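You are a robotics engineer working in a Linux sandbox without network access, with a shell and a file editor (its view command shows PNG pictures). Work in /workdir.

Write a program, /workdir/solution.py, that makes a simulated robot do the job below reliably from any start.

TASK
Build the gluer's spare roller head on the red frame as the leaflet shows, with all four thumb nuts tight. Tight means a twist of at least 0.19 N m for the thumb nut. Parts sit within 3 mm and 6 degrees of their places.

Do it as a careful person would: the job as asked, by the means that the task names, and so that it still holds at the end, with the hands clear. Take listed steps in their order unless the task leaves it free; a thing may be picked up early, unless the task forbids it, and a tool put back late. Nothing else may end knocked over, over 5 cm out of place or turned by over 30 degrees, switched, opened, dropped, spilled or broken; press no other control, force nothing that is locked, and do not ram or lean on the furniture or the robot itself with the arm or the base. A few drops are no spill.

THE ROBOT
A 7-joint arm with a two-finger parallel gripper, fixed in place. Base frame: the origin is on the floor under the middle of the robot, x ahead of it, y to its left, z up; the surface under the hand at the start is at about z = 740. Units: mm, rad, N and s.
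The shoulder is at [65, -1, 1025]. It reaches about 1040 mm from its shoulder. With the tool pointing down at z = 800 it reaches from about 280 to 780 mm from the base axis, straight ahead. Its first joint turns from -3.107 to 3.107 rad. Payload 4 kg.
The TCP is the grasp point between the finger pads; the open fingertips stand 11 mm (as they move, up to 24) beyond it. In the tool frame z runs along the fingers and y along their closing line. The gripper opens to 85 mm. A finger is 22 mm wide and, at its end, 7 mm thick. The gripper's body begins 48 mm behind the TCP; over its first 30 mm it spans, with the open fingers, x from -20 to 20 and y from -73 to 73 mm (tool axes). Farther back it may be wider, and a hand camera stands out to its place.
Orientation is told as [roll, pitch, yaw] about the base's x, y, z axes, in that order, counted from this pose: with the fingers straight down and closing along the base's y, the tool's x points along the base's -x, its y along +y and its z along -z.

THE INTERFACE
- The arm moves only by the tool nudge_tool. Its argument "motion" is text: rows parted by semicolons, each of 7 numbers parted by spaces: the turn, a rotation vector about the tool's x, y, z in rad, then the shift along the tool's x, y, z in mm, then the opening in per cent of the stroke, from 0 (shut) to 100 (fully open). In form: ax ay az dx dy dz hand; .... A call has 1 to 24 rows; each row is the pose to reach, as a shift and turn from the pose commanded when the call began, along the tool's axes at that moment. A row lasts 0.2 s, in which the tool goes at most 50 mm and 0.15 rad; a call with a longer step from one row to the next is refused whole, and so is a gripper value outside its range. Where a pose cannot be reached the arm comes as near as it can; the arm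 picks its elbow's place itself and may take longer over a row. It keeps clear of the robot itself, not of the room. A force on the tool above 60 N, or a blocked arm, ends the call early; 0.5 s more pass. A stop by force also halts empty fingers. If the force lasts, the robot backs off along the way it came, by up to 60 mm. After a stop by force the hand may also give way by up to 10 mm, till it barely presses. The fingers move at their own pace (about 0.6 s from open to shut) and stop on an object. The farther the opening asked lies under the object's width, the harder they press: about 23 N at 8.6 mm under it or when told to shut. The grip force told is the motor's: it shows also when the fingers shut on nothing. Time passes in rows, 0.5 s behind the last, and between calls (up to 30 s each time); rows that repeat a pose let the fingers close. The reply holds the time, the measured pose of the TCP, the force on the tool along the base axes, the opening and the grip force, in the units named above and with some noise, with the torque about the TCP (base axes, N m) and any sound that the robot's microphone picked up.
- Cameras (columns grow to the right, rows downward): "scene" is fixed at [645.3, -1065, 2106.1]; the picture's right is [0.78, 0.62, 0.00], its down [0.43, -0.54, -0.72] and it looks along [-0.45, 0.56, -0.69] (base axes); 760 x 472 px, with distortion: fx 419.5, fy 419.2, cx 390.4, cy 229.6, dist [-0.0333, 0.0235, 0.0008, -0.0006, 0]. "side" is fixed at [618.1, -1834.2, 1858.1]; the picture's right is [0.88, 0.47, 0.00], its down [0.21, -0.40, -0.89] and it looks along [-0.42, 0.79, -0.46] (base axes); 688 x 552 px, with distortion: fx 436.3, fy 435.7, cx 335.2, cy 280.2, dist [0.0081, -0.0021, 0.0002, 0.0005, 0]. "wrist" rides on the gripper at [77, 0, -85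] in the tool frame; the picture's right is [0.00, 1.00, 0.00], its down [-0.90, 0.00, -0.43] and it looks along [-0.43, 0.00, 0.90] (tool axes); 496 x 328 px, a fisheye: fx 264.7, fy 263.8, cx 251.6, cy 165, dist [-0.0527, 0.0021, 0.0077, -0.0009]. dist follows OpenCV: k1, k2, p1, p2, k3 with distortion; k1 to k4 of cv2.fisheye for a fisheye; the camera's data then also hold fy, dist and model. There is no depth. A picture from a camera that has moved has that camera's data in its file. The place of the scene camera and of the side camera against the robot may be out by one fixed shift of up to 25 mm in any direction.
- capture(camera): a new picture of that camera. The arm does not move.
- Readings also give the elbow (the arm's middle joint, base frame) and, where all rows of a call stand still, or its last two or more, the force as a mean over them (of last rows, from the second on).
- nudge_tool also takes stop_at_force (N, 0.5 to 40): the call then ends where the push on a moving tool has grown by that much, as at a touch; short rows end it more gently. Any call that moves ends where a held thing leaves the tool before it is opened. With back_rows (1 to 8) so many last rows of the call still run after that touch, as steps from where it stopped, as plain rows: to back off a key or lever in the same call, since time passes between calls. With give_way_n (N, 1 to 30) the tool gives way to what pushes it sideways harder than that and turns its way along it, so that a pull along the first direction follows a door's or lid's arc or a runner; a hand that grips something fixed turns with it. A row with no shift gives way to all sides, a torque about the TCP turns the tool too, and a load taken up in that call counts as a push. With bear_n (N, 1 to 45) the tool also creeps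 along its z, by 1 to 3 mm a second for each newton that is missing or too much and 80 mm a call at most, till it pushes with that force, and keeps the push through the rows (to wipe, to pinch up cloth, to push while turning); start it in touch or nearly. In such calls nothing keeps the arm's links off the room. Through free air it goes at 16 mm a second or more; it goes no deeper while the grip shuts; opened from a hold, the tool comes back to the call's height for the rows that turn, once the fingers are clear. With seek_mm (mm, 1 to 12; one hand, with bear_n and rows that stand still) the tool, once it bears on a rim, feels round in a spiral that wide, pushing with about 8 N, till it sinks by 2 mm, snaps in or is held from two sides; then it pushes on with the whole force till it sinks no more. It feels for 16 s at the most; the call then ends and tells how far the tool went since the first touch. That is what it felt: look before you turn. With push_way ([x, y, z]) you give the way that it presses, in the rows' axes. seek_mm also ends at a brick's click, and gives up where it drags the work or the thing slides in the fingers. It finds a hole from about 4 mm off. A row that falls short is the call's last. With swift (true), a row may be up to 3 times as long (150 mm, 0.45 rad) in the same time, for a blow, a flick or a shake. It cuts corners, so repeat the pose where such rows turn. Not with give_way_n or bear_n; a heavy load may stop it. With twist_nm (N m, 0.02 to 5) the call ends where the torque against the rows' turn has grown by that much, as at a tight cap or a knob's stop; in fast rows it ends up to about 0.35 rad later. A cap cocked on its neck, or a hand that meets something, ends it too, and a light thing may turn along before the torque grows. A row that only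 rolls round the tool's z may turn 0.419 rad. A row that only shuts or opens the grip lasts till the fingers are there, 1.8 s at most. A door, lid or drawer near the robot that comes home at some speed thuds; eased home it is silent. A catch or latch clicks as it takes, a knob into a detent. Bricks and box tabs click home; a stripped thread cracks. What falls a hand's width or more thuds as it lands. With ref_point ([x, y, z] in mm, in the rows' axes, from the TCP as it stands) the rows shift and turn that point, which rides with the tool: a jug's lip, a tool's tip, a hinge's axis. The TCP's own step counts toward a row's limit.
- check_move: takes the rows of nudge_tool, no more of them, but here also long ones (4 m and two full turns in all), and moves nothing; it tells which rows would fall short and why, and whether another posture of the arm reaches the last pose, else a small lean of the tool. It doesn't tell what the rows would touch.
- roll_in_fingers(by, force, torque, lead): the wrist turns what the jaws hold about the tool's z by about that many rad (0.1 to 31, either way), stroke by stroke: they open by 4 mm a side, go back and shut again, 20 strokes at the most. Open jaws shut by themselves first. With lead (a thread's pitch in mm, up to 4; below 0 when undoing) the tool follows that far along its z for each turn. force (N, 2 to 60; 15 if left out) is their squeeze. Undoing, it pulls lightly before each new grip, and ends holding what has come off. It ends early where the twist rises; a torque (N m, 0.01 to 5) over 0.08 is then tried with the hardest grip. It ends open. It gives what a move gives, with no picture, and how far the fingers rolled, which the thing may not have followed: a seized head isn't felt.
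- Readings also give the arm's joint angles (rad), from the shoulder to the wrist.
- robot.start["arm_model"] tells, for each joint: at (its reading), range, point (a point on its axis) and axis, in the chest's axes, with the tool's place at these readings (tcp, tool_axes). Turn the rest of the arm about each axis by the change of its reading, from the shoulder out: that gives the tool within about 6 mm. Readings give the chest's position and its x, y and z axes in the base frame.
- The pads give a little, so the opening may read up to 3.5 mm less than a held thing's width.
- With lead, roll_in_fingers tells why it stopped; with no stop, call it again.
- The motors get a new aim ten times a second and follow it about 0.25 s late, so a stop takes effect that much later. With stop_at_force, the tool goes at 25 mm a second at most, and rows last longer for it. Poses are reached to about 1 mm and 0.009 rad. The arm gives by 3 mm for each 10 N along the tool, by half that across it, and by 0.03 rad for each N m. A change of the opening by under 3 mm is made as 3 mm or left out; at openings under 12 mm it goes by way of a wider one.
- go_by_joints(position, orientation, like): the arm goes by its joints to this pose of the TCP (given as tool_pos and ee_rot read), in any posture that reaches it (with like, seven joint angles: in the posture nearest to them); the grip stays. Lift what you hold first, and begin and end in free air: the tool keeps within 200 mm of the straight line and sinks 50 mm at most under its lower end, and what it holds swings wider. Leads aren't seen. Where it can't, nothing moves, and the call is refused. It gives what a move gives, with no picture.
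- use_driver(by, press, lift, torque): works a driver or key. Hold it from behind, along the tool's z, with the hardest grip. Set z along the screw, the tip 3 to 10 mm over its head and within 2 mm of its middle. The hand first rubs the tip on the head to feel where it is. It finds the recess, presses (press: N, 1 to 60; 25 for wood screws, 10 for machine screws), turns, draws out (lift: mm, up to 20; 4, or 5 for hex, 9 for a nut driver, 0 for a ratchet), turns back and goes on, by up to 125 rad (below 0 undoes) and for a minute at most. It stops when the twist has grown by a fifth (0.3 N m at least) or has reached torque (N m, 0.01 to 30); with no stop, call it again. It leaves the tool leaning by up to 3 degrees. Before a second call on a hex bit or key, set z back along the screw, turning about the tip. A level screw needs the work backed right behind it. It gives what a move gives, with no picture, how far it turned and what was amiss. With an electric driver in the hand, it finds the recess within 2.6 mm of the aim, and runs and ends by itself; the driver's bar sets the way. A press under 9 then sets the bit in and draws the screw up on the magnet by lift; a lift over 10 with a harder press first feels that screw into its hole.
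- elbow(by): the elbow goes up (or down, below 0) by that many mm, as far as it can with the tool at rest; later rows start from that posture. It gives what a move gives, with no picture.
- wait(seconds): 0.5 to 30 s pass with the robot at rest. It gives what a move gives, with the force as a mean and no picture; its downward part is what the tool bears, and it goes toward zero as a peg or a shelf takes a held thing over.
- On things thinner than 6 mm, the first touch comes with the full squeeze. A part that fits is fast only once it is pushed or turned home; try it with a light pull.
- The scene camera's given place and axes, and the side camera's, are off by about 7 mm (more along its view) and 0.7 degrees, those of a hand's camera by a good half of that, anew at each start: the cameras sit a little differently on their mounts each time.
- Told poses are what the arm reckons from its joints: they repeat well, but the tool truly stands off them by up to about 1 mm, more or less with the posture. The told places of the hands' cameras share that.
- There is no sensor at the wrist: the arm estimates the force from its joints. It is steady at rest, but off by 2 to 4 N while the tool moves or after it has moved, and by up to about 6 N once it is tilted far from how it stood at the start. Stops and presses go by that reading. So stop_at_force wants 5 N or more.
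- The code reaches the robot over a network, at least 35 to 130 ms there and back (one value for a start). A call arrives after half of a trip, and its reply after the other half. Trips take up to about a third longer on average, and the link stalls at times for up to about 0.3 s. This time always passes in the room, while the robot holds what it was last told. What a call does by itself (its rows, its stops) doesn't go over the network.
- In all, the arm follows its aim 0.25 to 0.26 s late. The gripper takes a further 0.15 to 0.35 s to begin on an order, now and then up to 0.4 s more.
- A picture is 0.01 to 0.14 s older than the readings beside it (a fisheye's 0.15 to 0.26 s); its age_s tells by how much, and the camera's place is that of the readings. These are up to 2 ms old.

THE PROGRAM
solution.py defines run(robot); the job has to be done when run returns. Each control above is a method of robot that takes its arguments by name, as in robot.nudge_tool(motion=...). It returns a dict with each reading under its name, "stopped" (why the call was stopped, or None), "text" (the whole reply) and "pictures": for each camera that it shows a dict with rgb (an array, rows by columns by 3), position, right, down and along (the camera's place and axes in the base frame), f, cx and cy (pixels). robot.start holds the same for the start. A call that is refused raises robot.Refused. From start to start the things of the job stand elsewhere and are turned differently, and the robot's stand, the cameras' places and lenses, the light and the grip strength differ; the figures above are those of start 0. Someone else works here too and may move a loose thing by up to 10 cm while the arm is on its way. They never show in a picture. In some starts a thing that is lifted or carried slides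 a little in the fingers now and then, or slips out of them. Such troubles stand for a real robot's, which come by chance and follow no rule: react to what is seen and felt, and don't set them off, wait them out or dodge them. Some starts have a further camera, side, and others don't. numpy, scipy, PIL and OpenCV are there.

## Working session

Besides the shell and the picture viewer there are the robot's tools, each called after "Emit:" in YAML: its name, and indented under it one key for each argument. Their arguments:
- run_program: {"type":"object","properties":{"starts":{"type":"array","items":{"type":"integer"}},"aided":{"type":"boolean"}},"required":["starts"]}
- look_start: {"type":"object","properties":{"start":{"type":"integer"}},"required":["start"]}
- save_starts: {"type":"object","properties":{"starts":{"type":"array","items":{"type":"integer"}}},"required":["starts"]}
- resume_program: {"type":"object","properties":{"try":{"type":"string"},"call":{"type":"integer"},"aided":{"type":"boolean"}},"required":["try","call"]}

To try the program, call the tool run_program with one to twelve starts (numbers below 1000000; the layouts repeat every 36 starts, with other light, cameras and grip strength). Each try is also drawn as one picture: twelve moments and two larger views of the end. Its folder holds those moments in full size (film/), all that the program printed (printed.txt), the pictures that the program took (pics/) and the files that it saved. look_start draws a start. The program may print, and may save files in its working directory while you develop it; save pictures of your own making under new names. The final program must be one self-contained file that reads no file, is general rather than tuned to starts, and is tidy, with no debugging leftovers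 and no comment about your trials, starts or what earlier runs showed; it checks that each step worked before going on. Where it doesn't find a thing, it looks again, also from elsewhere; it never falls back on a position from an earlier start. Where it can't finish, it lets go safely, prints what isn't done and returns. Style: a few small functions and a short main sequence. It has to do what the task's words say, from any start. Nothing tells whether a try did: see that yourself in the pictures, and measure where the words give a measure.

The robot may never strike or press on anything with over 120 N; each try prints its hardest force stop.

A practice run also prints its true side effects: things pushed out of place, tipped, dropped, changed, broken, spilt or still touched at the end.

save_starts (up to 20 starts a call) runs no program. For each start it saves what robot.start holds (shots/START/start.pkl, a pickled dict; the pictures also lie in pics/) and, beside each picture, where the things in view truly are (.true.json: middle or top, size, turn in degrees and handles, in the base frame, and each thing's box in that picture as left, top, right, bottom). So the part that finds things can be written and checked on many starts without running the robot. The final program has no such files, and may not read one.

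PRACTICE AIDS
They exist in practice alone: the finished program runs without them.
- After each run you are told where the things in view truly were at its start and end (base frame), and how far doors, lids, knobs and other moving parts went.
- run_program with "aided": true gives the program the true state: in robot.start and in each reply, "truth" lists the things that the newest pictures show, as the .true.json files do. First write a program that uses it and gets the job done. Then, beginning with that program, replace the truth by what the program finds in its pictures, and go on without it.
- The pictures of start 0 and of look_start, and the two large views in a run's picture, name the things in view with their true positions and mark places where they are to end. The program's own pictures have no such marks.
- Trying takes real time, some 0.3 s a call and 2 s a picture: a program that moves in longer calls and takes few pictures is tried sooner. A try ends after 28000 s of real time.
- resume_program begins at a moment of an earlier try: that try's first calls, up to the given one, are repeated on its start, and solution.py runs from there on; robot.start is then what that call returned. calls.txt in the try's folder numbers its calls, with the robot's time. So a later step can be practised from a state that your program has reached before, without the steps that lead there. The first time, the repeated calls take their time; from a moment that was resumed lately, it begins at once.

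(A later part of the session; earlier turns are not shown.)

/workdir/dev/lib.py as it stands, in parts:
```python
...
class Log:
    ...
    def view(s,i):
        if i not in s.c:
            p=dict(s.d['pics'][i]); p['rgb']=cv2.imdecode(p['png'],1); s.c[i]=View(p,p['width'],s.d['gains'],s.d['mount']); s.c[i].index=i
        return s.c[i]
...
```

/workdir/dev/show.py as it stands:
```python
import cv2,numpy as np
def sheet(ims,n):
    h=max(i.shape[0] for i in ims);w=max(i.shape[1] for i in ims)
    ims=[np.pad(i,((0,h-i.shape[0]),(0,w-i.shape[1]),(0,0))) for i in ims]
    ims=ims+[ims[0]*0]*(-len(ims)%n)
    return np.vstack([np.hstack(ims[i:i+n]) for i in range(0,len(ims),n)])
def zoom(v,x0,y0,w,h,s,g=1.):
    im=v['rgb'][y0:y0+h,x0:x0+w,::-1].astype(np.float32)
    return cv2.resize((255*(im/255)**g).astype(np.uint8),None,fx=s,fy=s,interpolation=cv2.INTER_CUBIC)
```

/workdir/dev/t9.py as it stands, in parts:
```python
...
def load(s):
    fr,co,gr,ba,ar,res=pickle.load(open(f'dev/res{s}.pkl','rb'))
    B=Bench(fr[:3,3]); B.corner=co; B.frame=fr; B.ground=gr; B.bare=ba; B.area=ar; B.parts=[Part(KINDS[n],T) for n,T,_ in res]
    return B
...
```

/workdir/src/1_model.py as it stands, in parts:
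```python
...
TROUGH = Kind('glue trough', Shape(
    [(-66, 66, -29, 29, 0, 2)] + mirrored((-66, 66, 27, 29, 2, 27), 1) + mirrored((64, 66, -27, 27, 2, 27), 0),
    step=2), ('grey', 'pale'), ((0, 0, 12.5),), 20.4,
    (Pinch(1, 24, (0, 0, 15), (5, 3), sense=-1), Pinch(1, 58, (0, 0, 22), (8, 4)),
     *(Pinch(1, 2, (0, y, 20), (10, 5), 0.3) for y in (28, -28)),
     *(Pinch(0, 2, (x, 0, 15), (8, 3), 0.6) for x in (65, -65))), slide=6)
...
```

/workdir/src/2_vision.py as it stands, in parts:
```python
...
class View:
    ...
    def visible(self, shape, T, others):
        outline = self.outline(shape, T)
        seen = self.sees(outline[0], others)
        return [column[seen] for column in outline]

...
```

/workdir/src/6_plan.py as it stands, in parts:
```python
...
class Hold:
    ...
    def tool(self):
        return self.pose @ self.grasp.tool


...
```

```bash
cd /workdir && ls; ls runs | tail -20; ls dev; cat dev/lib.py dev/v.py dev/stat.py dev/mkres.py dev/t11.py; free -m; df -h . | tail -1
```

```text
__pycache__
dev
pics
runs
shots
solution.py
src
start0
018_start11
018_start12
018_start13
018_start14
018_start15
018_start16
018_start19
018_start3
018_start4
018_start8
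019_start0
019_start1
019_start11
019_start12
019_start14
019_start15
019_start16
019_start3
019_start4
019_start8
ba.py
base.py
build.sh
cal.pkl
cam.py
col.py
col2.py
col3.py
core.py
dims.py
dims2.py
harness.py
leaf.py
lib.py
mkres.py
mounts.pkl
none.py
ortho.py
par.sh
quick.py
res0.pkl
res11.pkl
res12.pkl
res14.pkl
res16.pkl
res17.pkl
res19.pkl
res3.pkl
res4.pkl
rs.py
sh7.py
show.py
stat.py
t1.py
t10.py
t11.py
t12.py
t13.py
t14.py
t15.py
t16.py
t17.py
t2.py
t3.py
t4.py
t5.py
t6.py
t7.py
t8.py
t9.py
try7.py
v.py
x1.py
x2.py
x3.py
x4.py
x5.py
import os
os.environ['OMP_NUM_THREADS']=os.environ['OPENBLAS_NUM_THREADS']='1'
import glob,pickle,time,os,sys
sys.path.insert(0,'/workdir/dev')
for f in sorted(glob.glob('/workdir/src/[1-9]*.py')): exec(compile(open(f).read(),f,'exec'))
from show import sheet
def draw(v,things,sc=1.,box=None,others=()):
    im=np.ascontiguousarray(v.lens['rgb'][:,:,::-1]); x0=y0=0
    U=[v.visible(s,T,others)[1] for s,T in things]
    if box:
        c=v.project(apply(things[0][1],things[0][0].middle)); x0,y0=np.clip(c-box,0,[496-2*box,328-2*box]).astype(int); im=im[y0:y0+2*box,x0:x0+2*box]
    im=cv2.resize(im,None,fx=sc,fy=sc,interpolation=cv2.INTER_CUBIC)
    for uv in U:
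        for q in ((uv-[x0,y0]+.5)*sc-.5): cv2.circle(im,tuple(int(x) for x in q*8),5 if sc<2 else 7,(255,255,0),-1,cv2.LINE_AA,3)
    return im
def survey_views(s,mount=np.eye(4)):
    A=pickle.load(open(f'/workdir/runs/007_start{s}/views.pkl','rb')); g=white_balance(A[0])
    return A,[View(p,p['width'],g,mount) for p in A[:13]]
STARTS=(0,1,3,4,5,11,12,14,15,16,17,19)
KINDS={k.name:k for k in LEAFLET}
class Log:
    def __init__(s,run):
        s.d=pickle.load(open(glob.glob(f'/workdir/runs/{run}/log.pkl')[0],'rb')); s.notes=s.d['notes']; s.c={}
    def view(s,i):
        if i not in s.c:
            p=dict(s.d['pics'][i]); p['rgb']=cv2.imdecode(p['png'],1); s.c[i]=View(p,p['width'],s.d['gains'],s.d['mount']); s.c[i].index=i
        return s.c[i]
    def bench(s,st):
        B=Bench(st[0][:3,3]); B.frame=st[0]; B.parts=[Part(KINDS[n],T,seat) for n,T,seat in st[1]]; return B
# v.py RUN scale cols idx...  : draws the noted poses on the given pictures
from lib import *
L=Log(sys.argv[1]); sc=float(sys.argv[2]); S=[]
for a in sys.argv[4:]:
    i=int(a.rstrip('cr')); v=L.view(i); th={}
    for n in L.notes:
        if len(n)==5 and i in n[4]: th[n[2]]=((KINDS.get(n[2]) or FRAME).shape,n[3])
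    th=list(th.values())
    if 'r' in a: im=cv2.resize(v.lens['rgb'][:,:,::-1],None,fx=sc,fy=sc,interpolation=cv2.INTER_CUBIC)
    elif 'c' in a: im=draw(v,th,sc*2.4,68,th[:1] if len(th)>1 else ())
    else: im=draw(v,th[:1],sc)
    S.append(cv2.putText(np.ascontiguousarray(im),str(i),(4,14),0,.5,(255,255,255),1))
cv2.imwrite('pics/a.png',sheet(S,int(sys.argv[3])))
import sys,glob,re,numpy as np,collections
H=collections.defaultdict(list); LW=collections.defaultdict(list); C=collections.defaultdict(list); SK=collections.defaultdict(list)
def nums(s): return [float(x) for x in re.findall(r'-?\d+\.?\d*',s)]
for f in sorted(sum((glob.glob(f'/workdir/runs/{a}_*/log.txt') for a in sys.argv[1:]),[])):
    st=f.split('start')[1].split('/')[0]
    for l in open(f):
        w=l.split()
        if w[1]=='==': kind=l.split('== ')[1].split(' [')[0]
        if w[1]=='plan': pin=w[2]; first=True; firstlow=True
        if w[1]=='hand' and first: first=False; H[kind,pin].append(nums(l.split('[')[1].split(']')[0])+[float(l.split(' e')[1].split()[0]),'SLID' in l])
        if w[1]=='lowered' and firstlow: firstlow=False; LW[kind].append(f'{float(w[3])-float(w[2]):.0f}' if float(w[2])>2.5 else '.')
        if w[1]=='seek': SK[kind].append(st+':'+','.join('%.1f'%x for x in nums(l.split('[')[1].split(']')[0])))
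        if w[1]=='check': C[kind].append(nums(l.split('[')[1].split(']')[0])+[float(w[5]),float(l.split(' e')[1].split()[0])])
np.set_printoptions(precision=1,suppress=True,linewidth=200,floatmode='fixed')
for k,v in H.items(): v=np.array(v); print(f'{k[0][:12]:12} {k[1]:4} n{len(v):2}',np.median(v[:,:6],0),'sd',v[:,:6].std(0),f'e{v[:,6].mean():.2f} min{v[:,6].min():.2f} slid{v[:,7].sum():.0f}')
for k,v in LW.items(): print(f'{k[:12]:12}',' '.join(v),'|',' '.join(SK[k][:8]))
for k,v in C.items(): v=np.array(v); print(f'{k[:12]:12} n{len(v):2}',np.median(v[:,:4],0),'max',abs(v[:,:4]).max(0),f'emin{v[:,4].min():.2f}')
# mkres.py RUN PIC [extra.py] : writes dev/rs.py, which restores the state noted at picture count PIC; prints the call to resume at
from t11 import *
import base64,zlib
run,pic=sys.argv[1],int(sys.argv[2]); L=Log(run)
st=[n for n in L.notes if n[1]=='state' and n[0]<=pic][-1]; m=[n for n in L.notes if n[1]=='maps' and n[0]<=pic][-1]
home=[n for n in L.notes if n[1]=='state'][0][2][0]
blob=base64.b64encode(zlib.compress(pickle.dumps((st[2],m[2:7],L.d['mount'],L.d['gains'],home)))).decode()
open('dev/rs.py','w').write(f'''
import base64 as _b64, zlib as _zl
def survey(arm):
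    st, m, arm.mount, arm.gains, home = _pk.loads(_zl.decompress(_b64.b64decode("{blob}")))
    K = {{k.name: k for k in LEAFLET}}; B = Bench(m[0] + EXTENT // 2); B.frame = st[0]
    B.parts = [Part(K[n], T, seat) for n, T, seat in st[1]]
    B.ground, B.bare, B.area, B.boards = m[1] + 740., m[2], m[3], m[4]; B.home = home
    return B
'''+(open(f'dev/{sys.argv[3]}.py').read() if len(sys.argv)>3 else ''))
caps=[l.split()[0] for l in open(f'runs/{run}/calls.txt') if 'capture' in l]
print('state of picture',st[0],'call',caps[st[0]-1])
from lib import *
def bench_at(L,pic):
    st=[n for n in L.notes if n[1]=='state' and n[0]<=pic][-1][2]; B=L.bench(st)
    m=[n for n in L.notes if n[1]=='maps' and n[0]<=pic][-1]
    B.corner=m[2]; steps=np.arange(EXTENT//CELL)*CELL+CELL//2
    B.cells=np.dstack([*np.meshgrid(B.corner[0]+steps,B.corner[1]+steps),np.zeros((len(steps),)*2)])
    B.ground=m[3]+740.; B.bare=m[4]; B.area=m[5]; B.boards=m[6]
    return B
if __name__=='__main__':
    L=Log('013_start4'); B=bench_at(L,22)
    p=[p for p in B.parts if p.kind is TROUGH][0]
    p.pose=[n for n in L.notes if n[1]=='inspect'][0][3]
    R=[Relief(B,m,p) for m in (0,2,4)]
    S=lying(p,R,[])
    print(len(S.grasps))
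    for i,g in enumerate(S.grasps):
        if np.isfinite(S.costs[i].min()): print(g.pinch.width,g.pinch.middle,np.round(np.degrees(angle(g.tool[:3,2],-Z))),np.round(g.tool[:3,3]),S.costs[i].min().round(2),S.hold(i).cost)
    for pin in TROUGH.pinches: print(pin.width,pin.middle,sorted({round(np.degrees(angle(g.tool[:3,2],-Z))) for g in S.grasps if g.pinch is pin}))
               total        used        free      shared  buff/cache   available
Mem:            3984         348        3445          13         421        3636
Swap:              0           0           0
/dev/vda        252G  3.1G   79G   4% /
```

```bash
cd /workdir && cat runs/019_start11/log.txt | cut -c1-220
```

```text
p15 state missing [] 222 MB 83 cpu
p18 == glue trough [812. 124. 761.] tilt 0 merit 0.69 t 126.7
p18 plan w24 o10 lean20 c0.2 > w24 o16 lean20 c1.3 at [507. 329. 759.] tip [-6.  0. 14.] True
p18 grip 1.56 29.6 0.0
p19 hand [ 0.   0.2 -0.1 -0.3  0.2  0.1] e0.70
p19 frame [ 0.5 -1.7 -0.8 -0.3 -0.1 -0. ] e0.57 l921
p20 hand [ 0.1 -0.   0.4  0.2 -1.   0.6] e0.74
p20 frame [-0.7  1.7  0.8  0.3  0.   0.1] e0.67 l2224
p21 hand [ 0.9  0.2 -0.8  0.4  1.3 -0.1] e0.71
p21 frame [ 2.2  0.4 -0.1  0.   0.  -0.8] e0.65 l1894
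p22 hand [ 0.1 -0.1 -0.3 -0.1  0.1  0. ] e0.74
p22 frame [1.1 0.7 3.8 0.  0.  0.8] e0.20 l2074
p22 lowered 5.13 5.9
p22 seek [-1.97  0.48 -4.47] stopped in row 2: it sank and bears again, or is held from two sides; 
p24 check shift 2.3 tilt 3.5 [1.1 1.7 1.1] e0.57 l2701
p27 == short bearing block [575. 116. 760.] tilt 0 merit 0.71 t 243.2
p27 plan w21 o35 lean0 c0.3 > w21 o29 lean0 c0.5 at [560. 258. 784.] tip [ 0.  0. 12.] True
p27 grip 0.78 21.2 31.0
p27 travel tool_pos: [574.4, 116.1, 966.8] / wrist_force: [0.2, 0.5, -0.4] / ft_torque: [-0.11, -0.1, -0.12] / gripper_width: 0.0 / gripper_force: 23.2 / heard: thud / stops so far: 1, the hardest at 64 N / stopped in ro
p27 TROUBLE the arm did not get where it should
p30 again missing [] 222 MB 107 cpu
p33 == short bearing block [573. 117. 760.] tilt 1 merit 0.75 t 307.4
p33 plan w21 o35 lean1 c0.3 > w21 o29 lean0 c0.5 at [560. 258. 784.] tip [ 0.  0. 12.] True
p33 grip 0.85 20.8 30.7
p34 hand [ 0.5  0.2  0.1 -0.2  1.3  0.1] e0.59
p34 frame [ 2.7 -0.2 -4.3  0.1 -0.  -1.6] e0.67 l3121
p35 hand [-0.2  0.   0.1 -0.1 -0.4  0.1] e0.59
p35 frame [-0.1  0.   0.1 -0.1  0.   0.2] e0.62 l3268
p35 lowered 0.9 106.5
p37 check shift 1.2 tilt 1.1 [-0.6 -1.1  0.2] e0.48 l713
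p40 == short bearing block [398. 445. 760.] tilt 0 merit 0.72 t 403.4
p40 plan w21 o35 lean0 c0.3 > w21 o29 lean0 c0.5 at [462. 395. 779.] tip [0. 0. 9.] True
p40 grip 0.7 20.8 30.7
p41 hand [0.7 0.2 0.2 0.3 1.4 0.1] e0.52
p41 frame [ 0.6  0.2 -0.1  0.   0.  -0.1] e0.63 l2927
p42 hand [ 0.1  0.  -0.   0.   0.4 -0. ] e0.54
p42 frame [-0.3  0.3  0.2  0.1  0.  -0.1] e0.64 l3180
p42 lowered 0.82 106.5
p44 check shift 1.1 tilt 0.7 [-0.5 -1.  -0. ] e0.57 l706
p47 == ribbed glue roller [280. 529. 775.] tilt 87 merit 0.60 t 494.2
p47 plan w47 o61 lean3 c0.0 > w47 o50 lean0 c0.7 at [511. 325. 792.] tip [ 0.  0. -7.] True
p47 grip 0.88 46.8 30.9
p48 hand [-0.7  0.2  0.4 -0.  -1.   0.4] e0.67
p48 frame [ 0.3 -0.  -0.3 -0.1 -0.2  0. ] e0.61 l1648
p49 hand [ 0.3 -0.  -0.4 -0.   0.2 -0.1] e0.57
p49 frame [-0.3 -0.4  0.2 -0.   0.1 -0.1] e0.57 l2844
p49 lowered 1.71 22.0
p51 check shift 1.0 tilt 1.2 [ 0.4  0.3 -0.8] e0.52 l1470
p54 == stripper comb [762. 285. 752.] tilt 5 merit 0.76 t 588.6
p54 plan w4 o18 lean6 c0.7 > w4 o12 lean0 c0.0 at [553. 354. 810.] tip [ 0. 23.  8.] True
p54 grip 0.72 4.0 27.4
p55 hand [-0.2 -0.   1.1  1.3 -1.3  0.2] e0.63
p55 frame [-0.4 -0.7 -0.1 -0.   0.1  0.1] e0.58 l2056
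p56 hand [-0.2  0.1  0.4 -0.3  0.2 -0.1] e0.68
p56 frame [ 0.4  0.2  1.   0.1 -0.   0. ] e0.67 l2370
p56 lowered -0.02 13.4
p58 check shift 0.7 tilt 0.4 [-0.5  0.2 -0.4] e0.76 l2490
p61 == feed plate [392. 561. 756.] tilt 1 merit 0.73 t 677.9
p61 plan w4 o18 lean1 c0.0 > w4 o12 lean0 c0.2 at [469. 295. 811.] tip [-53.  -7.   8.] True
p61 grip 1.06 4.0 27.9
p62 hand [ 0.8 -0.2  0.1  1.5  0.2 -0.4] e0.54 SLID [-0.5 -0.2  3.4  1.7  0.2 -0.3] e0.73
p62 frame [-0.   0.8 -1.  -0.   0.  -0. ] e0.57 l2193
p63 hand [ 0.  -0.   0.1  0.3 -0.1  0. ] e0.61
p63 frame [ 0.2 -0.1  0.  -0.  -0.  -0. ] e0.55 l2257
p63 lowered -0.01 13.4
p65 check shift 1.0 tilt 0.2 [-0.9  0.1  0.5] e0.64 l1738
p68 == tall bearing block [597.  59. 773.] tilt 0 merit 0.66 t 768.8
p68 plan w21 o35 lean0 c0.0 > w21 o29 lean0 c0.2 at [560. 255. 801.] tip [ 0.  0. 23.] True
p68 grip 0.29 20.8 31.3
p69 hand [ 1.5  0.3 -0.5 -0.2  1.6 -0.1] e0.65
p69 frame [-0.4 -0.1 -0.   0.1 -0.  -0. ] e0.64 l1888
p70 hand [ 0.2 -0.  -0.2 -0.   0.2 -0.1] e0.65
p70 frame [ 0.1 -0.   0.   0.1 -0.  -0. ] e0.62 l2096
p70 lowered 77.15 84.5
p70 seek [0.62 1.11 1.25] stopped in row 2: it sank and bears again, or is held from two sides; 
p72 check shift 0.7 tilt 0.6 [-0.6 -0.   0.3] e0.62 l996
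p75 == tall bearing block [187. 419. 773.] tilt 0 merit 0.70 t 858.5
p75 plan w21 o35 lean0 c0.0 > w21 o29 lean0 c0.2 at [463. 395. 801.] tip [ 0.  0. 23.] True
p75 grip 0.98 21.2 30.8
p76 hand [0.8 0.1 0.4 0.2 0.2 0.1] e0.45 SLID [1.3 0.1 2.4 0.2 1.7 0.1] e0.64
p76 frame [ 0.2  0.  -0.  -0.   0.1  0.1] e0.63 l1789
p77 hand [-0.   0.   0.  -0.1 -0.  -0. ] e0.64
p77 frame [ 0.3 -0.1 -0.1 -0.1 -0.1 -0. ] e0.60 l1947
p77 lowered 76.74 84.5
p77 seek [0.75 0.99 1.14] 
p79 check shift 0.7 tilt 0.2 [-0.5  0.4  0.1] e0.67 l865
p82 == chrome roller [697. 111. 775.] tilt 88 merit 0.64 t 968.3
p82 plan w36 o50 lean2 c0.0 > w36 o44 lean0 c0.0 at [511. 324. 839.] tip [ 0.  0. -8.] True
p82 grip 1.04 36.0 30.9
p83 hand [ 0.2 -0.2  0.4  0.  -0.8  0.6] e0.51
p83 frame [-0.  -0.3 -0.3 -0.  -0.1 -0.2] e0.57 l1223
p84 hand [ 0.1  0.2 -0.1  0.   0.2 -0.2] e0.59
p84 frame [-0.3  0.4  0.3 -0.1  0.1  0.2] e0.48 l1777
p84 lowered 0.59 23.0
p86 check shift 0.2 tilt 0.3 [ 0.1 -0.1 -0.1] e0.51 l1294
p89 == keeper block [701. -12. 759.] tilt 0 merit 0.76 t 1060.4
p89 plan w21 o28 lean0 c0.7 > w21 o29 lean0 c0.0 at [560. 255. 849.] tip [0. 0. 6.] True
p89 grip 0.36 21.2 30.7
p90 hand [-0.   0.2 -0.  -0.2  1.   0. ] e0.48
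p90 frame [ 0.  -0.1  0.1  0.1  0.  -0.1] e0.65 l1834
p91 hand [ 0.4 -0.   0.  -0.4 -1.6  0. ] e0.50
p91 frame [-0.1 -0.  -0.3  0.   0.  -0.1] e0.64 l2067
p92 hand [-0.   0.   0.1 -0.  -0.5  0. ] e0.55
p92 frame [-0.1 -0.1  0.2 -0.   0.   0. ] e0.64 l1844
p92 lowered 0.11 36.5
p94 check shift 1.3 tilt 1.5 [-0.8 -0.   1. ] e0.53 l523
p97 == keeper block [114. 417. 755.] tilt 14 merit 0.69 t 1152.3
p97 plan w21 o35 lean14 c0.5 > w21 o29 lean0 c0.0 at [463. 395. 849.] tip [-0. -0.  9.] True
p97 grip 0.27 21.2 31.3
p97 travel tool_pos: [332.9, 435.6, 958.6] / wrist_force: [0.2, 2.5, 0.0] / ft_torque: [-0.27, -0.1, -0.13] / gripper_width: 0.0 / gripper_force: 25.3 / heard: thud / stops so far: 1, the hardest at 64 N / stopped in row
p97 TROUBLE the arm did not get where it should
p100 again missing [] 246 MB 187 cpu
p103 == keeper block [300. 446. 759.] tilt 0 merit 0.77 t 1215.2
p103 plan w21 o35 lean0 c0.0 > w21 o29 lean0 c0.0 at [463. 395. 849.] tip [0. 0. 6.] True
p103 grip 0.34 20.8 31.2
p104 hand [ 0.3  0.2  0.2 -0.4  1.5  0.2] e0.55
p104 frame [ 0.5  0.   0.2 -0.   0.   0.1] e0.60 l1606
p105 hand [ 0.1 -0.   0.2  0.1 -1.3  0. ] e0.56
p105 frame [-0.1  0.  -0.1  0.  -0.  -0. ] e0.66 l1995
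p105 lowered 0.59 36.5
p107 check shift 0.7 tilt 3.5 [-0.5 -0.4 -0.3] e0.57 l516
p110 == green buffer [634.  88. 758.] tilt 0 merit 0.90 t 1293.2
p110 plan w20 o34 lean0 c0.0 > w20 o28 lean0 c0.0 at [560. 254. 863.] tip [0. 0. 4.] True
p110 grip 1.12 19.6 30.3
p111 hand [-0.2  0.2  0.   0.  -0.7 -0. ] e0.66
p111 frame [-0.4  0.1  0.2  0.1 -0.  -0.1] e0.66 l1844
p112 hand [ 0.2 -0.  -0.1  0.5  0.7  0. ] e0.57
p112 frame [ 0.1  0.1  0.   0.   0.  -0. ] e0.63 l1876
p112 lowered 0.01 10.0
p114 check shift 0.7 tilt 0.4 [-0.3 -0.2 -0.5] e0.85 l264
p117 == green buffer [143. 393. 749.] tilt 0 merit 0.83 t 1372.0
p117 plan w20 o34 lean0 c0.2 > w20 o28 lean0 c0.0 at [463. 395. 864.] tip [-0. -0. 11.] True
p117 grip 0.52 18.9 30.8
p118 hand [-0.2  0.2  0.2  0.  -1.1 -0. ] e0.75
p118 frame [ 0.3 -0.2 -0.3 -0.   0.   0.1] e0.63 l1787
p119 hand [-0.   0.   0.1 -0.4  0.2 -0. ] e0.65
p119 frame [ 0.1  0.2  0.3 -0.1 -0.1  0. ] e0.63 l1838
p119 lowered -0.26 10.0
p121 check shift 1.6 tilt 2.2 [-1.6  0.1 -0.2] e0.81 l286
p124 == bridge bar [526.  67. 763.] tilt 0 merit 0.83 t 1447.6
p124 plan w18 o32 lean0 c0.0 > w18 o26 lean0 c0.0 at [560. 254. 882.] tip [0. 0. 4.] True
p124 grip 0.16 17.9 30.9
p124 travel tool_pos: [526.4, 67.2, 954.4] / wrist_force: [0.7, 2.2, -1.5] / ft_torque: [-0.33, 0.06, -0.02] / gripper_width: 0.0 / gripper_force: 24.4 / heard: thud / stops so far: 1, the hardest at 64 N / stopped in ro
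p124 TROUBLE the arm did not get where it should
p127 again missing [] 271 MB 206 cpu
p130 == bridge bar [528.  70. 763.] tilt 0 merit 0.80 t 1501.4
p130 plan w18 o32 lean0 c0.0 > w18 o26 lean0 c0.0 at [560. 254. 882.] tip [0. 0. 4.] True
p130 grip 0.6 17.9 30.5
p131 hand [-0.4  0.1  0.1  0.3 -0.1  0.1] e0.70
p131 frame [-0.6 -0.1 -0.3  0.1  0.  -0.1] e0.67 l1665
p132 hand [-0.1 -0.   0.1 -0.1  0.  -0. ] e0.70
p132 frame [ 0.  -0.  -0.1 -0.  -0.   0. ] e0.69 l1696
p132 lowered -0.07 27.5
p134 check shift 0.8 tilt 3.4 [-0.8 -0.2 -0.1] e0.65 l786
p137 == bridge bar [109. 484. 763.] tilt 1 merit 0.77 t 1579.8
p137 plan w18 o32 lean1 c0.0 > w18 o26 lean0 c0.0 at [462. 395. 882.] tip [0. 0. 4.] True
p137 grip 1.07 17.9 31.0
p137 travel tool_pos: [329.5, 461.7, 953.4] / wrist_force: [-0.9, 2.4, -0.5] / ft_torque: [-0.34, -0.27, -0.05] / gripper_width: 0.0 / gripper_force: 24.2 / heard: thud / stops so far: 1, the hardest at 64 N / stopped in
p137 TROUBLE the arm did not get where it should
p140 again missing [] 274 MB 214 cpu
p143 == bridge bar [298. 473. 754.] tilt 2 merit 0.82 t 1643.0
p143 plan w18 o32 lean2 c0.0 > w18 o26 lean0 c0.0 at [462. 395. 882.] tip [0. 0. 4.] True
p143 grip 0.64 17.9 30.8
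p144 hand [ 0.8  0.2  0.3 -0.6 -0.8  0.3] e0.67 SLID [-0.1  0.2  1.6 -0.5 -1.8  0.3] e0.72
p144 frame [ 0.7 -0.   0.2 -0.1  0.1  0.1] e0.66 l1250
p145 hand [-0.   0.   0.  -0.4 -0.  -0. ] e0.72
p145 frame [-0.   0.2  0.2  0.   0.  -0. ] e0.64 l1232
p145 lowered -0.24 27.5
p147 check shift 0.7 tilt 3.6 [-0.7  0.  -0.1] e0.60 l767
p150 == thumb nut [668.  15. 756.] tilt 0 merit 0.81 t 1724.4
p150 plan w24 o38 lean0 c0.0 > w24 o32 lean0 c0.7 at [581. 269. 898.] tip [0. 0. 5.] True
p150 grip 0.46 24.4 30.7
p151 hand [ 0.7  0.1 -0.2  0.  -1.4 -0. ] e0.59
p151 frame [-0.8 -0.9 -1.3 -0.1  0.  -0.3] e0.61 l1295
p152 hand [ 0.2  0.1 -0.2  0.4  0.5  0. ] e0.62
p152 frame [-0.   0.2 -0.5  0.1  0.1  0.1] e0.60 l1323
p152 lowered 1.94 11.0
p152 roll : 15.882 / strokes: 6 7.77 -2.94
p152 roll : 15.708 / strokes: 6 5.37 -2.92
p152 roll : 6.126 / strokes: 5 / stopped: the twist at the wrist rose to the torque asked for 4.87 -0.16
p154 check shift 1.8 tilt 0.6 [-0.5  0.6  1.6] e0.68 l369
p157 == thumb nut [246. 383. 756.] tilt 1 merit 0.77 t 1983.7
p157 plan w24 o38 lean1 c0.0 > w24 o32 lean0 c0.7 at [538. 239. 896.] tip [0. 0. 5.] True
p157 grip 0.6 23.1 30.8
p158 hand [ 1.3  0.3  0.1  0.9  0.7 -0. ] e0.72
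p158 frame [ 0.1  0.4  2.  -0.1 -0.1  0.1] e0.58 l1135
p159 hand [-0.   0.   0.   0.4  0.1 -0. ] e0.66
p159 frame [ 0.2  0.  -0.4  0.  -0.   0. ] e0.57 l1077
p159 lowered 8.98 11.0
p159 seek [0.4  0.8  0.78] stopped in row 2: it sank and bears again, or is held from two sides; 
p159 roll : 15.882 / strokes: 6 10.17 -3.07
p159 roll : 15.708 / strokes: 6 8.27 -3.05
p159 roll : 6.51 / strokes: 5 / stopped: the twist at the wrist rose to the torque asked for 8.17 -0.53
p161 check shift 0.3 tilt 1.7 [-0.1  0.1  0.2] e0.62 l369
p164 == thumb nut [192. 511. 757.] tilt 1 merit 0.73 t 2250.7
p164 plan w24 o38 lean1 c0.0 > w24 o32 lean0 c0.7 at [484. 409. 899.] tip [0. 0. 5.] True
p164 grip 0.46 24.8 31.0
p165 hand [-0.1  0.2 -0.1  0.3 -0.8  0. ] e0.70
p165 frame [ 0.7 -0.4 -0.1 -0.1 -0.   0. ] e0.64 l1202
p166 hand [ 0.   0.   0.  -0.2 -0.  -0. ] e0.60
p166 frame [-0.2  0.1  0.3 -0.1 -0.   0. ] e0.65 l1180
p166 lowered 0.58 11.0
p166 roll : 15.708 / strokes: 6 10.37 -2.8
p166 roll : 15.708 / strokes: 6 7.27 -2.8
p166 roll : 6.51 / strokes: 5 / stopped: the twist at the wrist rose to the torque asked for 6.27 -0.59
p168 check shift 0.4 tilt 2.1 [-0.3 -0.3 -0.2] e0.67 l365
p171 == thumb nut [640. -96. 751.] tilt 49 merit 0.75 t 2515.5
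p171 plan w24 o38 lean49 c1.0 > w24 o32 lean0 c0.7 at [442. 380. 899.] tip [0. 0. 8.] True
p171 grip 0.35 24.8 30.6
p172 hand [-0.2  0.2 -0.  -0.1 -0.8 -0. ] e0.65
p172 frame [-0.4  0.3 -0.4  0.   0.   0. ] e0.61 l935
p173 hand [ 0.1  0.  -0.1 -0.  -0.  -0. ] e0.62
p173 frame [ 0.3  0.   0.2 -0.   0.  -0. ] e0.64 l960
p173 lowered -0.01 11.0
p173 roll : 16.057 / strokes: 6 9.87 -3.06
p173 roll : 12.566 / strokes: 5 9.07 -3.06
p173 roll : 9.652 / strokes: 6 / stopped: the twist at the wrist rose to the torque asked for 7.47 -0.81
p175 check shift 0.6 tilt 2.6 [-0.3 -0.5 -0. ] e0.74 l364
p175 end 283 MB 236 cpu
```

```bash
cd /workdir && ls runs/019_start11; grep -n capture runs/019_start11/calls.txt | sed -n 18,23p; awk 'NR>=95 && NR<=150' runs/019_start11/calls.txt | cut -c1-200; python dev/v.py 019_start11 1.2 2 18 19 20 21
```

```text
calls.txt
film
film.png
log.pkl
log.txt
pics
printed.txt
solution.py
63:63 126.8 s capture
84:84 167.1 s capture
96:96 182.9 s capture
102:102 187.7 s capture
108:108 192.6 s capture
121:121 212.0 s capture
95 182.8 s nudge_tool
96 182.9 s capture
97 184.1 s nudge_tool
98 184.9 s nudge_tool
99 185.9 s nudge_tool
100 186.8 s nudge_tool
101 187.6 s nudge_tool
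102 187.7 s capture
103 189.0 s nudge_tool
104 189.8 s nudge_tool
105 190.7 s nudge_tool
106 191.5 s nudge_tool
107 192.5 s nudge_tool
108 192.6 s capture
109 193.8 s nudge_tool
110 194.6 s nudge_tool
111 195.4 s nudge_tool
112 196.2 s nudge_tool
113 198.8 s nudge_tool
114 200.2 s nudge_tool
115 203.4 s nudge_tool
116 205.2 s nudge_tool
117 207.2 s nudge_tool
118 208.9 s nudge_tool
119 211.1 s nudge_tool
120 211.9 s nudge_tool
121 212.0 s capture
122 213.8 s nudge_tool
123 219.2 s nudge_tool
124 221.8 s nudge_tool
125 222.6 s nudge_tool
126 222.7 s capture
127 224.9 s nudge_tool
128 228.7 s nudge_tool
129 229.5 s nudge_tool
130 230.3 s nudge_tool
131 230.4 s capture
132 234.1 s nudge_tool
133 234.9 s nudge_tool
134 235.0 s capture
135 240.5 s nudge_tool
136 242.3 s nudge_tool
137 243.2 s nudge_tool
138 243.2 s capture
139 251.2 s nudge_tool
140 256.6 s nudge_tool
141 258.4 s nudge_tool
142 259.2 s nudge_tool
143 260.0 s nudge_tool
144 260.8 s nudge_tool
145 263.8 s nudge_tool
146 264.6 s nudge_tool
147 265.4 s nudge_tool
148 266.2 s nudge_tool
149 267.1 s nudge_tool
150 268.9 s nudge_tool
```

View /workdir/pics/a.png

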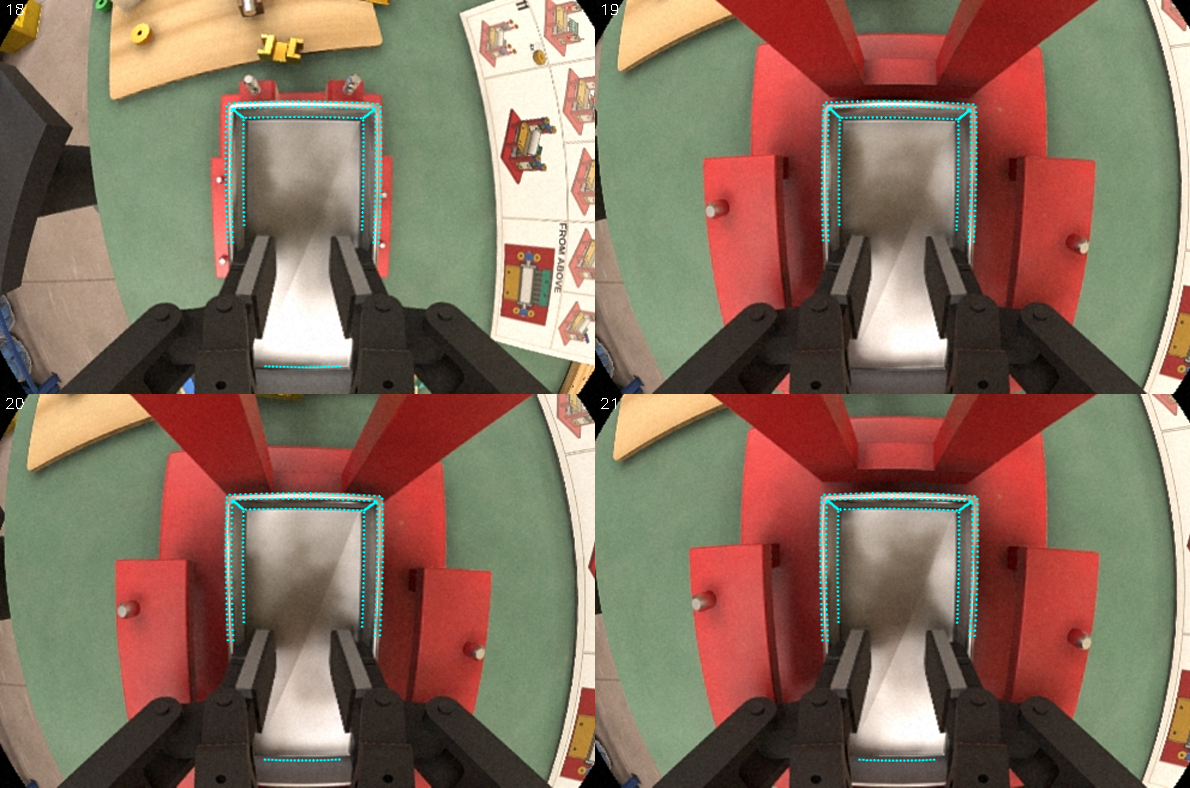

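```bash
cd /workdir && python - <<'E'
import json,glob
f=sorted(glob.glob('shots/0/pics/*.true.json'))
print(f)
seen=set()
for g in f:
    d=json.load(open(g))
    for t in (d if isinstance(d,list) else d.get('things',d)):
        if t['name'] not in seen: seen.add(t['name']); print({k:v for k,v in t.items() if k!='box'})
E
for s in 0 1 3 4 8 12 14 15 16; do echo "--- $s"; awk '/== short|== ribbed/{exit} {print}' runs/019_start$s/log.txt | cut -c1-150 | head -24; done
```

```text
['shots/0/pics/000_scene.true.json', 'shots/0/pics/000_side.true.json', 'shots/0/pics/000_wrist.true.json']
{'name': 'roller frame', 'centre': [480.0, 292.0, 823.0], 'size': [230.0, 160.0, 166.0], 'yaw': -45.0, 'tilt': 0, 'foot_top_z': [740.0, 906.0]}
{'name': 'glue trough', 'centre': [804.0, 126.0, 762.0], 'size': [132.0, 58.0, 27.0], 'yaw': -164.0, 'tilt': 7, 'foot_top_z': [740.0, 784.0]}
{'name': 'short bearing block', 'centre': [297.0, 305.0, 750.0], 'size': [21.0, 41.0, 22.0], 'yaw': 117.0, 'tilt': 90, 'foot_top_z': [740.0, 761.0]}
{'name': 'tall bearing block', 'centre': [112.0, 513.0, 773.0], 'size': [21.0, 41.0, 48.0], 'yaw': -177.0, 'tilt': 0, 'foot_top_z': [749.0, 796.0]}
{'name': 'keeper block', 'centre': [176.0, 470.0, 759.0], 'size': [21.0, 41.0, 20.0], 'yaw': -48.0, 'tilt': 0, 'foot_top_z': [749.0, 769.0]}
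{'name': 'green buffer', 'centre': [127.0, 328.0, 749.0], 'size': [20.0, 20.0, 18.0], 'yaw': -37.0, 'tilt': 90, 'foot_top_z': [736.0, 762.0]}
{'name': 'bridge bar', 'centre': [74.0, 449.0, 763.0], 'size': [18.0, 74.0, 10.0], 'yaw': 45.0, 'tilt': 0, 'foot_top_z': [758.0, 768.0]}
{'name': 'ribbed glue roller', 'centre': [245.0, 493.0, 775.0], 'size': [200.0, 47.0, 47.0], 'yaw': -45.0, 'tilt': 11, 'foot_top_z': [747.0, 803.0]}
{'name': 'chrome roller', 'centre': [663.0, 76.0, 775.0], 'size': [200.0, 36.0, 36.0], 'yaw': -45.0, 'tilt': 11, 'foot_top_z': [754.0, 796.0]}
{'name': 'brass feed plate', 'centre': [308.0, 574.0, 764.0], 'size': [110.0, 50.0, 15.0], 'yaw': -174.0, 'tilt': 8, 'foot_top_z': [749.0, 778.0]}
{'name': 'stripper comb', 'centre': [710.0, 253.0, 753.0], 'size': [110.0, 50.0, 15.0], 'yaw': 110.0, 'tilt': 7, 'foot_top_z': [740.0, 766.0]}
--- 0
p15 state missing [] 222 MB 75 cpu
p18 == glue trough [804. 126. 761.] tilt 8 merit 0.68 t 123.5
p18 plan w58 o72 lean15 c0.1 > w58 o72 lean20 c0.5 at [ 11. 578. 740.] tip [ 3.  0. 14.] False
p18 grip 0.65 58.4 22.6
p19 hand [-0.4  0.6  0.  -0.  -0.7 -0.2] e0.73
p22 == glue trough [ 11. 578. 754.] tilt 1 merit 0.60 t 191.8
p22 plan w24 o10 lean1 c0.0 > w24 o16 lean0 c0.5 at [480. 292. 753.] tip [ 0.  0. 12.] True
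p22 grip 0.84 29.0 0.0
p23 hand [-0.1  0.1  1.  -1.5 -0.5  0.1] e0.54
p23 frame [-0.1 -0.8  0.6  0.  -0.   0.1] e0.57 l1384
p23 TROUBLE the glue trough has shifted too far in the fingers
p26 again missing [] 222 MB 94 cpu
p29 == glue trough [ 11. 578. 753.] tilt 1 merit 0.61 t 274.2
p29 plan w24 o10 lean1 c0.0 > w24 o16 lean0 c0.5 at [480. 291. 753.] tip [ 0.  0. 12.] True
p29 grip 0.94 30.0 0.0
p30 hand [ 0.3 -0.6  0.3  0.4 -0.2  1.5] e0.42 SLID [ 0.6  0.2  9.1  1.6  0.8 -0.4] e0.55
p30 frame [-0.3  0.7 -0.   0.1  0.1 -0.2] e0.54 l1515
p30 TROUBLE the glue trough has shifted too far in the fingers
p33 again missing [] 222 MB 101 cpu
p36 == glue trough [ 12. 580. 754.] tilt 2 merit 0.63 t 359.3
p36 plan w24 o10 lean2 c0.0 > w24 o16 lean0 c0.5 at [480. 292. 753.] tip [ 0.  0. 12.] True
p36 grip 0.49 29.0 0.1
p37 hand [ 0.1 -0.2  1.   0.2 -0.5  0.1] e0.56
p37 frame [-0.  -0.4 -1.1  0.  -0.   0.1] e0.59 l1350
--- 1
p15 state missing [] 223 MB 82 cpu
p18 == glue trough [883. 197. 761.] tilt 7 merit 0.68 t 123.2
p18 plan w2 o16 lean26 c0.2 > w2 o16 lean30 c0.7 at [ 80. 647. 740.] tip [-65.  -2.  12.] False
p18 grip 0.66 2.7 26.5
p18 travel tool_pos: [141.6, 686.1, 866.0] / wrist_force: [-0.6, -0.3, 0.5] / ft_torque: [-0.05, 0.1, 0.04] / gripper_width: 0.0 / gripper_force: 25.2
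p18 TROUBLE the arm did not get where it should
p21 again missing [] 223 MB 92 cpu
p24 == glue trough [139. 654. 754.] tilt 0 merit 0.62 t 194.3
p24 plan w24 o10 lean0 c0.0 > w24 o16 lean0 c0.5 at [500. 317. 753.] tip [ 0.  0. 12.] True
p24 grip 0.48 30.0 0.0
p25 hand [-0.4 -0.2  0.7  0.9 -1.9 -0. ] e0.72
p25 frame [ 0.2  0.1 -0.1 -0.   0.  -0. ] e0.52 l1405
p26 hand [ 0.1 -0.1 -0.   0.2 -0.1  0.1] e0.65 SLID [-1.7 -0.   0.5  0.2  0.7  0. ] e0.71
p26 frame [ 0.1 -0.1 -0.1  0.   0.1  0.1] e0.52 l2865
p26 TROUBLE the glue trough has shifted too far in the fingers
p29 again missing [] 223 MB 101 cpu
p32 == glue trough [139. 656. 753.] tilt 0 merit 0.63 t 284.7
p32 plan w24 o10 lean0 c0.0 > w24 o16 lean0 c0.5 at [500. 317. 752.] tip [ 0.  0. 12.] True
p32 grip 0.42 30.0 0.1
p33 hand [ 0.1 -0.3  0.5  1.2 -1.9  0.3] e0.72
p33 frame [-0.2  0.1  0.1  0.  -0.  -0.1] e0.52 l1395
p33 TROUBLE the glue trough has shifted too far in the fingers
p36 again missing [] 223 MB 109 cpu
p39 == glue trough [139. 656. 753.] tilt 0 merit 0.62 t 362.6
--- 3
p15 state missing [] 222 MB 70 cpu
p18 == glue trough [795. 342. 762.] tilt 7 merit 0.67 t 126.5
p18 plan w2 o16 lean23 c0.3 > w2 o16 lean30 c0.7 at [747.  35. 740.] tip [ -5. -28.  11.] False
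p18 grip 0.75 2.7 38.3
p19 hand [ 0.3 -0.4  0.8  0.5 -0.7  0.7] e0.79
p22 == glue trough [747.  35. 753.] tilt 1 merit 0.71 t 183.9
p22 plan w24 o10 lean1 c0.0 > w24 o16 lean0 c0.5 at [417. 462. 753.] tip [ 0.  0. 12.] True
p22 grip 0.94 30.3 0.1
p23 hand [ 0.4 -0.1  0.9 -1.2 -0.8 -0.3] e0.68
p23 frame [-0.3 -0.  -1.2  0.1 -0.1 -0.1] e0.60 l1318
p23 TROUBLE the glue trough has shifted too far in the fingers
p26 again missing [] 222 MB 87 cpu
p29 == glue trough [746.  35. 753.] tilt 1 merit 0.72 t 264.6
p29 plan w24 o10 lean1 c0.0 > w24 o16 lean0 c0.5 at [416. 462. 751.] tip [ 0.  0. 12.] True
p29 grip 0.8 30.3 0.1
p30 hand [ 0.2 -0.3  0.7  1.8 -0.5  0.2] e0.67 SLID [-0.1 -0.2  2.5  1.8  2.   0. ] e0.75
p30 frame [ 0.4 -0.2 -1.3  0.1 -0.   0.2] e0.57 l1368
p30 TROUBLE the glue trough has shifted too far in the fingers
p33 again missing [] 222 MB 95 cpu
p36 == glue trough [746.  35. 753.] tilt 1 merit 0.72 t 340.7
p36 plan w24 o10 lean1 c0.0 > w24 o16 lean0 c0.5 at [417. 462. 750.] tip [ 0.  0. 12.] True
p36 grip 0.78 30.3 0.2
p37 hand [-0.   0.2 -0.2 -1.4 -1.  -0.3] e0.79
p37 frame [-0.3 -0.3  0.   0.  -0.   0.1] e0.57 l1376
--- 4
p15 state missing [] 224 MB 80 cpu
p18 == glue trough [884. 265. 762.] tilt 1 merit 0.66 t 135.9
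p18 plan w2 o16 lean29 c0.3 > w2 o16 lean30 c0.8 at [392. 438. 740.] tip [65. -2. 12.] False
p18 grip 0.62 2.7 17.7
p19 hand [-1.   0.9  1.6 -0.2  2.8 -0.4] e0.67 SLID [-2.2  1.   2.5 -0.8 -1.4 -0.6] e0.74
p22 == glue trough [393. 440. 754.] tilt 0 merit 0.64 t 194.2
p22 plan w24 o10 lean0 c0.0 > w24 o16 lean0 c0.5 at [560. 464. 753.] tip [ 0.  0. 12.] True
p22 grip 0.33 29.7 0.0
p23 hand [-0.2  0.2  1.   0.5 -2.3  0. ] e0.78
p23 frame [ 0.3 -0.1 -0.5 -0.1 -0.  -0.1] e0.55 l1472
p24 hand [ 0.  -0.1 -0.1  0.2 -0.1  0.2] e0.66
p24 frame [-0.8  0.6  0.5 -0.   0.1  0.1] e0.52 l2664
p24 TROUBLE the glue trough has shifted too far in the fingers
p27 again missing [] 224 MB 100 cpu
p30 == glue trough [394. 439. 753.] tilt 1 merit 0.62 t 283.6
p30 plan w24 o10 lean1 c0.0 > w24 o16 lean0 c0.5 at [560. 465. 752.] tip [ 0.  0. 12.] True
p30 grip 1.21 29.7 0.1
p31 hand [-0.7  0.1  0.8  0.7 -2.8 -0.3] e0.75
p31 frame [ 0.8 -0.7 -0.8 -0.  -0.1 -0. ] e0.55 l1445
p32 hand [ 0.2 -0.1 -0.1  0.3 -0.4  0.2] e0.65
p32 frame [-0.4  0.6  0.8  0.   0.1  0. ] e0.52 l2705
p32 lowered 4.29 11.9
p32 seek [0.24 0.73 2.49] stopped in row 2: it sank and bears again, or is held from two sides; 
p34 check shift 3.3 tilt 3.8 [-0.2  1.9  2.7] e0.59 l2731
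--- 8
p15 state missing [] 222 MB 69 cpu
p18 == glue trough [847. 165. 762.] tilt 0 merit 0.70 t 127.3
p18 plan w2 o16 lean20 c0.2 > w2 o16 lean20 c0.6 at [ 79. 647. 740.] tip [65. -3.  7.] False
p18 grip 0.91 2.9 32.1
p19 hand [-0.8 -0.2  0.1 -0.3  0.4 -0.2] e0.74
p22 == glue trough [ 80. 647. 753.] tilt 2 merit 0.67 t 188.4
p22 plan w24 o10 lean2 c0.0 > w24 o16 lean0 c0.5 at [520. 331. 753.] tip [ 0.  0. 12.] True
p22 grip 0.8 30.0 0.1
p23 hand [ 0.  -0.2 -1.1  0.4 -0.6 -0.3] e0.58
p23 frame [ 0.2  0.3 -0.8 -0.1  0.   0.1] e0.63 l1177
p24 hand [-0.2 -0.2  1.1  0.1 -0.7 -0.4] e0.60 SLID [-1.6 -0.2  1.7 -0.  -0.4 -0.5] e0.68
p24 frame [-0.1 -0.2  1.   0.2  0.1 -0.2] e0.53 l2836
p25 hand [ 0.  -0.   0.   0.1  0.   0. ] e0.69
p25 frame [ 0.1  0.2 -0.1  0.  -0.   0. ] e0.53 l2908
p25 lowered 3.43 11.9
p25 seek [ 3.09 -0.9   2.84] 
p27 check shift 1.4 tilt 1.6 [ 0.9 -0.9 -0.6] e0.71 l2902
--- 12
p15 state missing [] 222 MB 70 cpu
p18 == glue trough [877. 217. 762.] tilt 0 merit 0.72 t 122.2
p18 plan w2 o16 lean20 c0.3 > w2 o16 lean20 c0.6 at [118. 683. 740.] tip [65. -3.  7.] False
p18 grip 1.35 2.7 16.3
p19 hand [-0.5 -0.2  0.5  0.1  0.8 -0.3] e0.72
p22 == glue trough [118. 684. 753.] tilt 0 merit 0.71 t 183.2
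p22 plan w24 o10 lean0 c0.0 > w24 o16 lean0 c0.5 at [567. 391. 753.] tip [ 0.  0. 12.] True
p22 grip 0.86 29.9 0.0
p23 hand [-1.  -0.   0.7  0.6 -1.1 -0.1] e0.65
p23 frame [ 0.1 -0.3 -1.5  0.1 -0.1  0.2] e0.57 l1362
p24 hand [-0.4  0.   0.1  0.1  0.4 -0. ] e0.64
p24 frame [-0.2 -0.2  1.7 -0.1  0.  -0.1] e0.51 l2615
p24 lowered 5.35 11.9
p24 seek [-1.91  0.31  0.96] stopped in row 2: it sank and bears again, or is held from two sides; 
p26 check shift 0.5 tilt 0.6 [-0.5  0.  -0.2] e0.68 l2724
p26 slid [11.3, 5.3, 1.0] None 70.4
p30 frame now [13.37 -2.15 -0.35] -3.64 686.16
--- 14
p15 state missing [] 220 MB 69 cpu
p18 == glue trough [807. 127. 762.] tilt 10 merit 0.81 t 130.2
p18 plan w2 o16 lean10 c0.0 > w2 o16 lean20 c0.4 at [ 749. -160.  740.] tip [-65.   3.   7.] False
p18 grip 0.31 0.0 24.2
p18 TROUBLE the fingers got no grip on the glue trough
p21 again missing [] 220 MB 81 cpu
p24 == glue trough [833. 218. 753.] tilt 2 merit 0.75 t 187.9
p24 plan w2 o16 lean18 c0.2 > w2 o16 lean20 c0.5 at [  8. 578. 740.] tip [65. -3.  7.] False
p24 grip 2.33 2.8 25.3
p25 hand [ 0.2 -0.2  0.2 -0.7  1.8 -0.5] e0.76
p28 == glue trough [  6. 579. 753.] tilt 1 merit 0.67 t 244.7
p28 plan w24 o10 lean1 c0.0 > w24 o16 lean0 c0.5 at [473. 265. 753.] tip [ 0.  0. 12.] True
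p28 grip 0.71 29.9 0.1
p29 hand [ 0.2 -0.6  0.5  1.4 -1.2  0.2] e0.70
p29 frame [ 0.   0.6 -2.6  0.1 -0.1 -0.2] e0.62 l1424
p29 TROUBLE the glue trough has shifted too far in the fingers
p32 again missing [] 220 MB 96 cpu
p35 == glue trough [  5. 578. 753.] tilt 2 merit 0.65 t 325.1
p35 plan w24 o10 lean2 c0.0 > w24 o16 lean0 c0.5 at [472. 265. 750.] tip [ 0.  0. 12.] True
p35 grip 0.9 29.9 0.0
p36 hand [ 0.6 -0.4 -0.9  1.9  0.1 -0.1] e0.66
p36 frame [-0.4  0.2 -0.3 -0.   0.1 -0.1] e0.61 l1393
p36 TROUBLE the glue trough has shifted too far in the fingers
p39 again missing [] 220 MB 105 cpu
--- 15
p15 state missing [] 223 MB 73 cpu
p18 == glue trough [813. 267. 762.] tilt 1 merit 0.73 t 122.6
p18 plan w2 o16 lean19 c0.1 > w2 o16 lean20 c0.6 at [772.   8. 740.] tip [65. -3.  7.] False
p18 grip 1.32 2.9 21.6
p19 hand [-0.1 -0.4 -0.2  0.2 -0.9 -0. ] e0.52 SLID [-2.   0.1  0.8 -0.6  1.2 -0.7] e0.67
p22 == glue trough [773.   9. 753.] tilt 1 merit 0.66 t 180.7
p22 plan w24 o10 lean1 c0.1 > w24 o16 lean0 c0.5 at [449. 388. 753.] tip [ 0.  0. 12.] True
p22 grip 0.92 30.1 0.0
p23 hand [-0.6 -0.3  0.3  0.8 -1.3 -0. ] e0.68 SLID [-1.6 -0.3  0.7  0.8 -1.1  0. ] e0.75
p23 frame [ 0.2 -1.5 -2.  -0.1  0.  -0.5] e0.56 l1340
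p24 hand [ 0.1 -0.1 -0.1  0.2  0.1  0.1] e0.68
p24 frame [-0.   1.   1.5 -0.1  0.1  0.3] e0.47 l2928
p24 lowered 5.78 11.9
p24 seek [1.03 0.69 2.08] stopped in row 2: it sank and bears again, or is held from two sides; 
p26 check shift 4.4 tilt 4.0 [ 0.4 -0.5  4.3] e0.67 l3012
p29 == glue trough [448. 388. 770.] tilt 4 merit 0.58 t 283.1
p29 end 223 MB 113 cpu
--- 16
p15 state missing [] 223 MB 84 cpu
p18 == glue trough [821. 195. 762.] tilt 0 merit 0.67 t 127.4
p18 plan w2 o16 lean10 c0.1 > w2 o16 lean10 c0.5 at [ 46. 681. 740.] tip [-65.   1.   7.] False
p18 grip 0.39 2.9 29.6
p19 hand [-0.5 -0.2  0.4  0.3  0.6  0. ] e0.64
p22 == glue trough [ 45. 680. 753.] tilt 1 merit 0.66 t 187.5
p22 plan w24 o10 lean1 c0.0 > w24 o16 lean0 c0.5 at [461. 357. 753.] tip [ 0.  0. 12.] True
p22 grip 0.35 30.4 0.1
p23 hand [ 0.   0.1 -0.3 -3.1  0.  -0.1] e0.56 SLID [-1.4 -0.5  3.5 -0.3 -2.4  0.2] e0.70
p23 frame [-0.4  0.4 -1.   0.  -0.  -0.1] e0.53 l1580
p24 hand [-0.  -0.  -0.1 -0.4 -0.2 -0. ] e0.65
p24 frame [ 0.2 -0.7  0.8 -0.  -0.1  0.1] e0.50 l2922
p24 lowered 1.76 11.9
p26 check shift 4.6 tilt 2.8 [ 1.7 -0.   4.2] e0.62 l2766
p29 == glue trough [462. 358. 770.] tilt 4 merit 0.51 t 278.9
p29 end 223 MB 145 cpu
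```

```bash
cd /workdir && cat > dev/t18.py <<'E'
from lib import *
S=[]
for run,i in (('019_start1',25),('019_start8',23),('019_start15',22),('019_start12',23),('019_start4',31),('019_start16',22)):
    L=Log(run); v=L.view(i)
    held=[n for n in L.notes if n[1]=='held' and n[2]<=i]
    # first held of this grip = kinematic expectation
    pl=[n for n in L.notes if n[1]=='inspect' and n[0]<=i][-1]
    h=[n for n in held if n[0]>=pl[0]][0][3]
    T=v.tool@h
    im=np.ascontiguousarray(v.lens['rgb'][60:150,170:330,::-1]); sc=4
    im=cv2.resize(im,None,fx=sc,fy=sc,interpolation=cv2.INTER_CUBIC)
    uv=v.visible(TROUGH.shape,T,())[1]
    for q in ((uv-[170,60]+.5)*sc-.5): cv2.circle(im,tuple(int(x) for x in q*8),7,(255,255,0),-1,cv2.LINE_AA,3)
    S.append(im)
cv2.imwrite('pics/a.png',sheet(S,2))
E
python dev/t18.py
```

```text
(no output)
```

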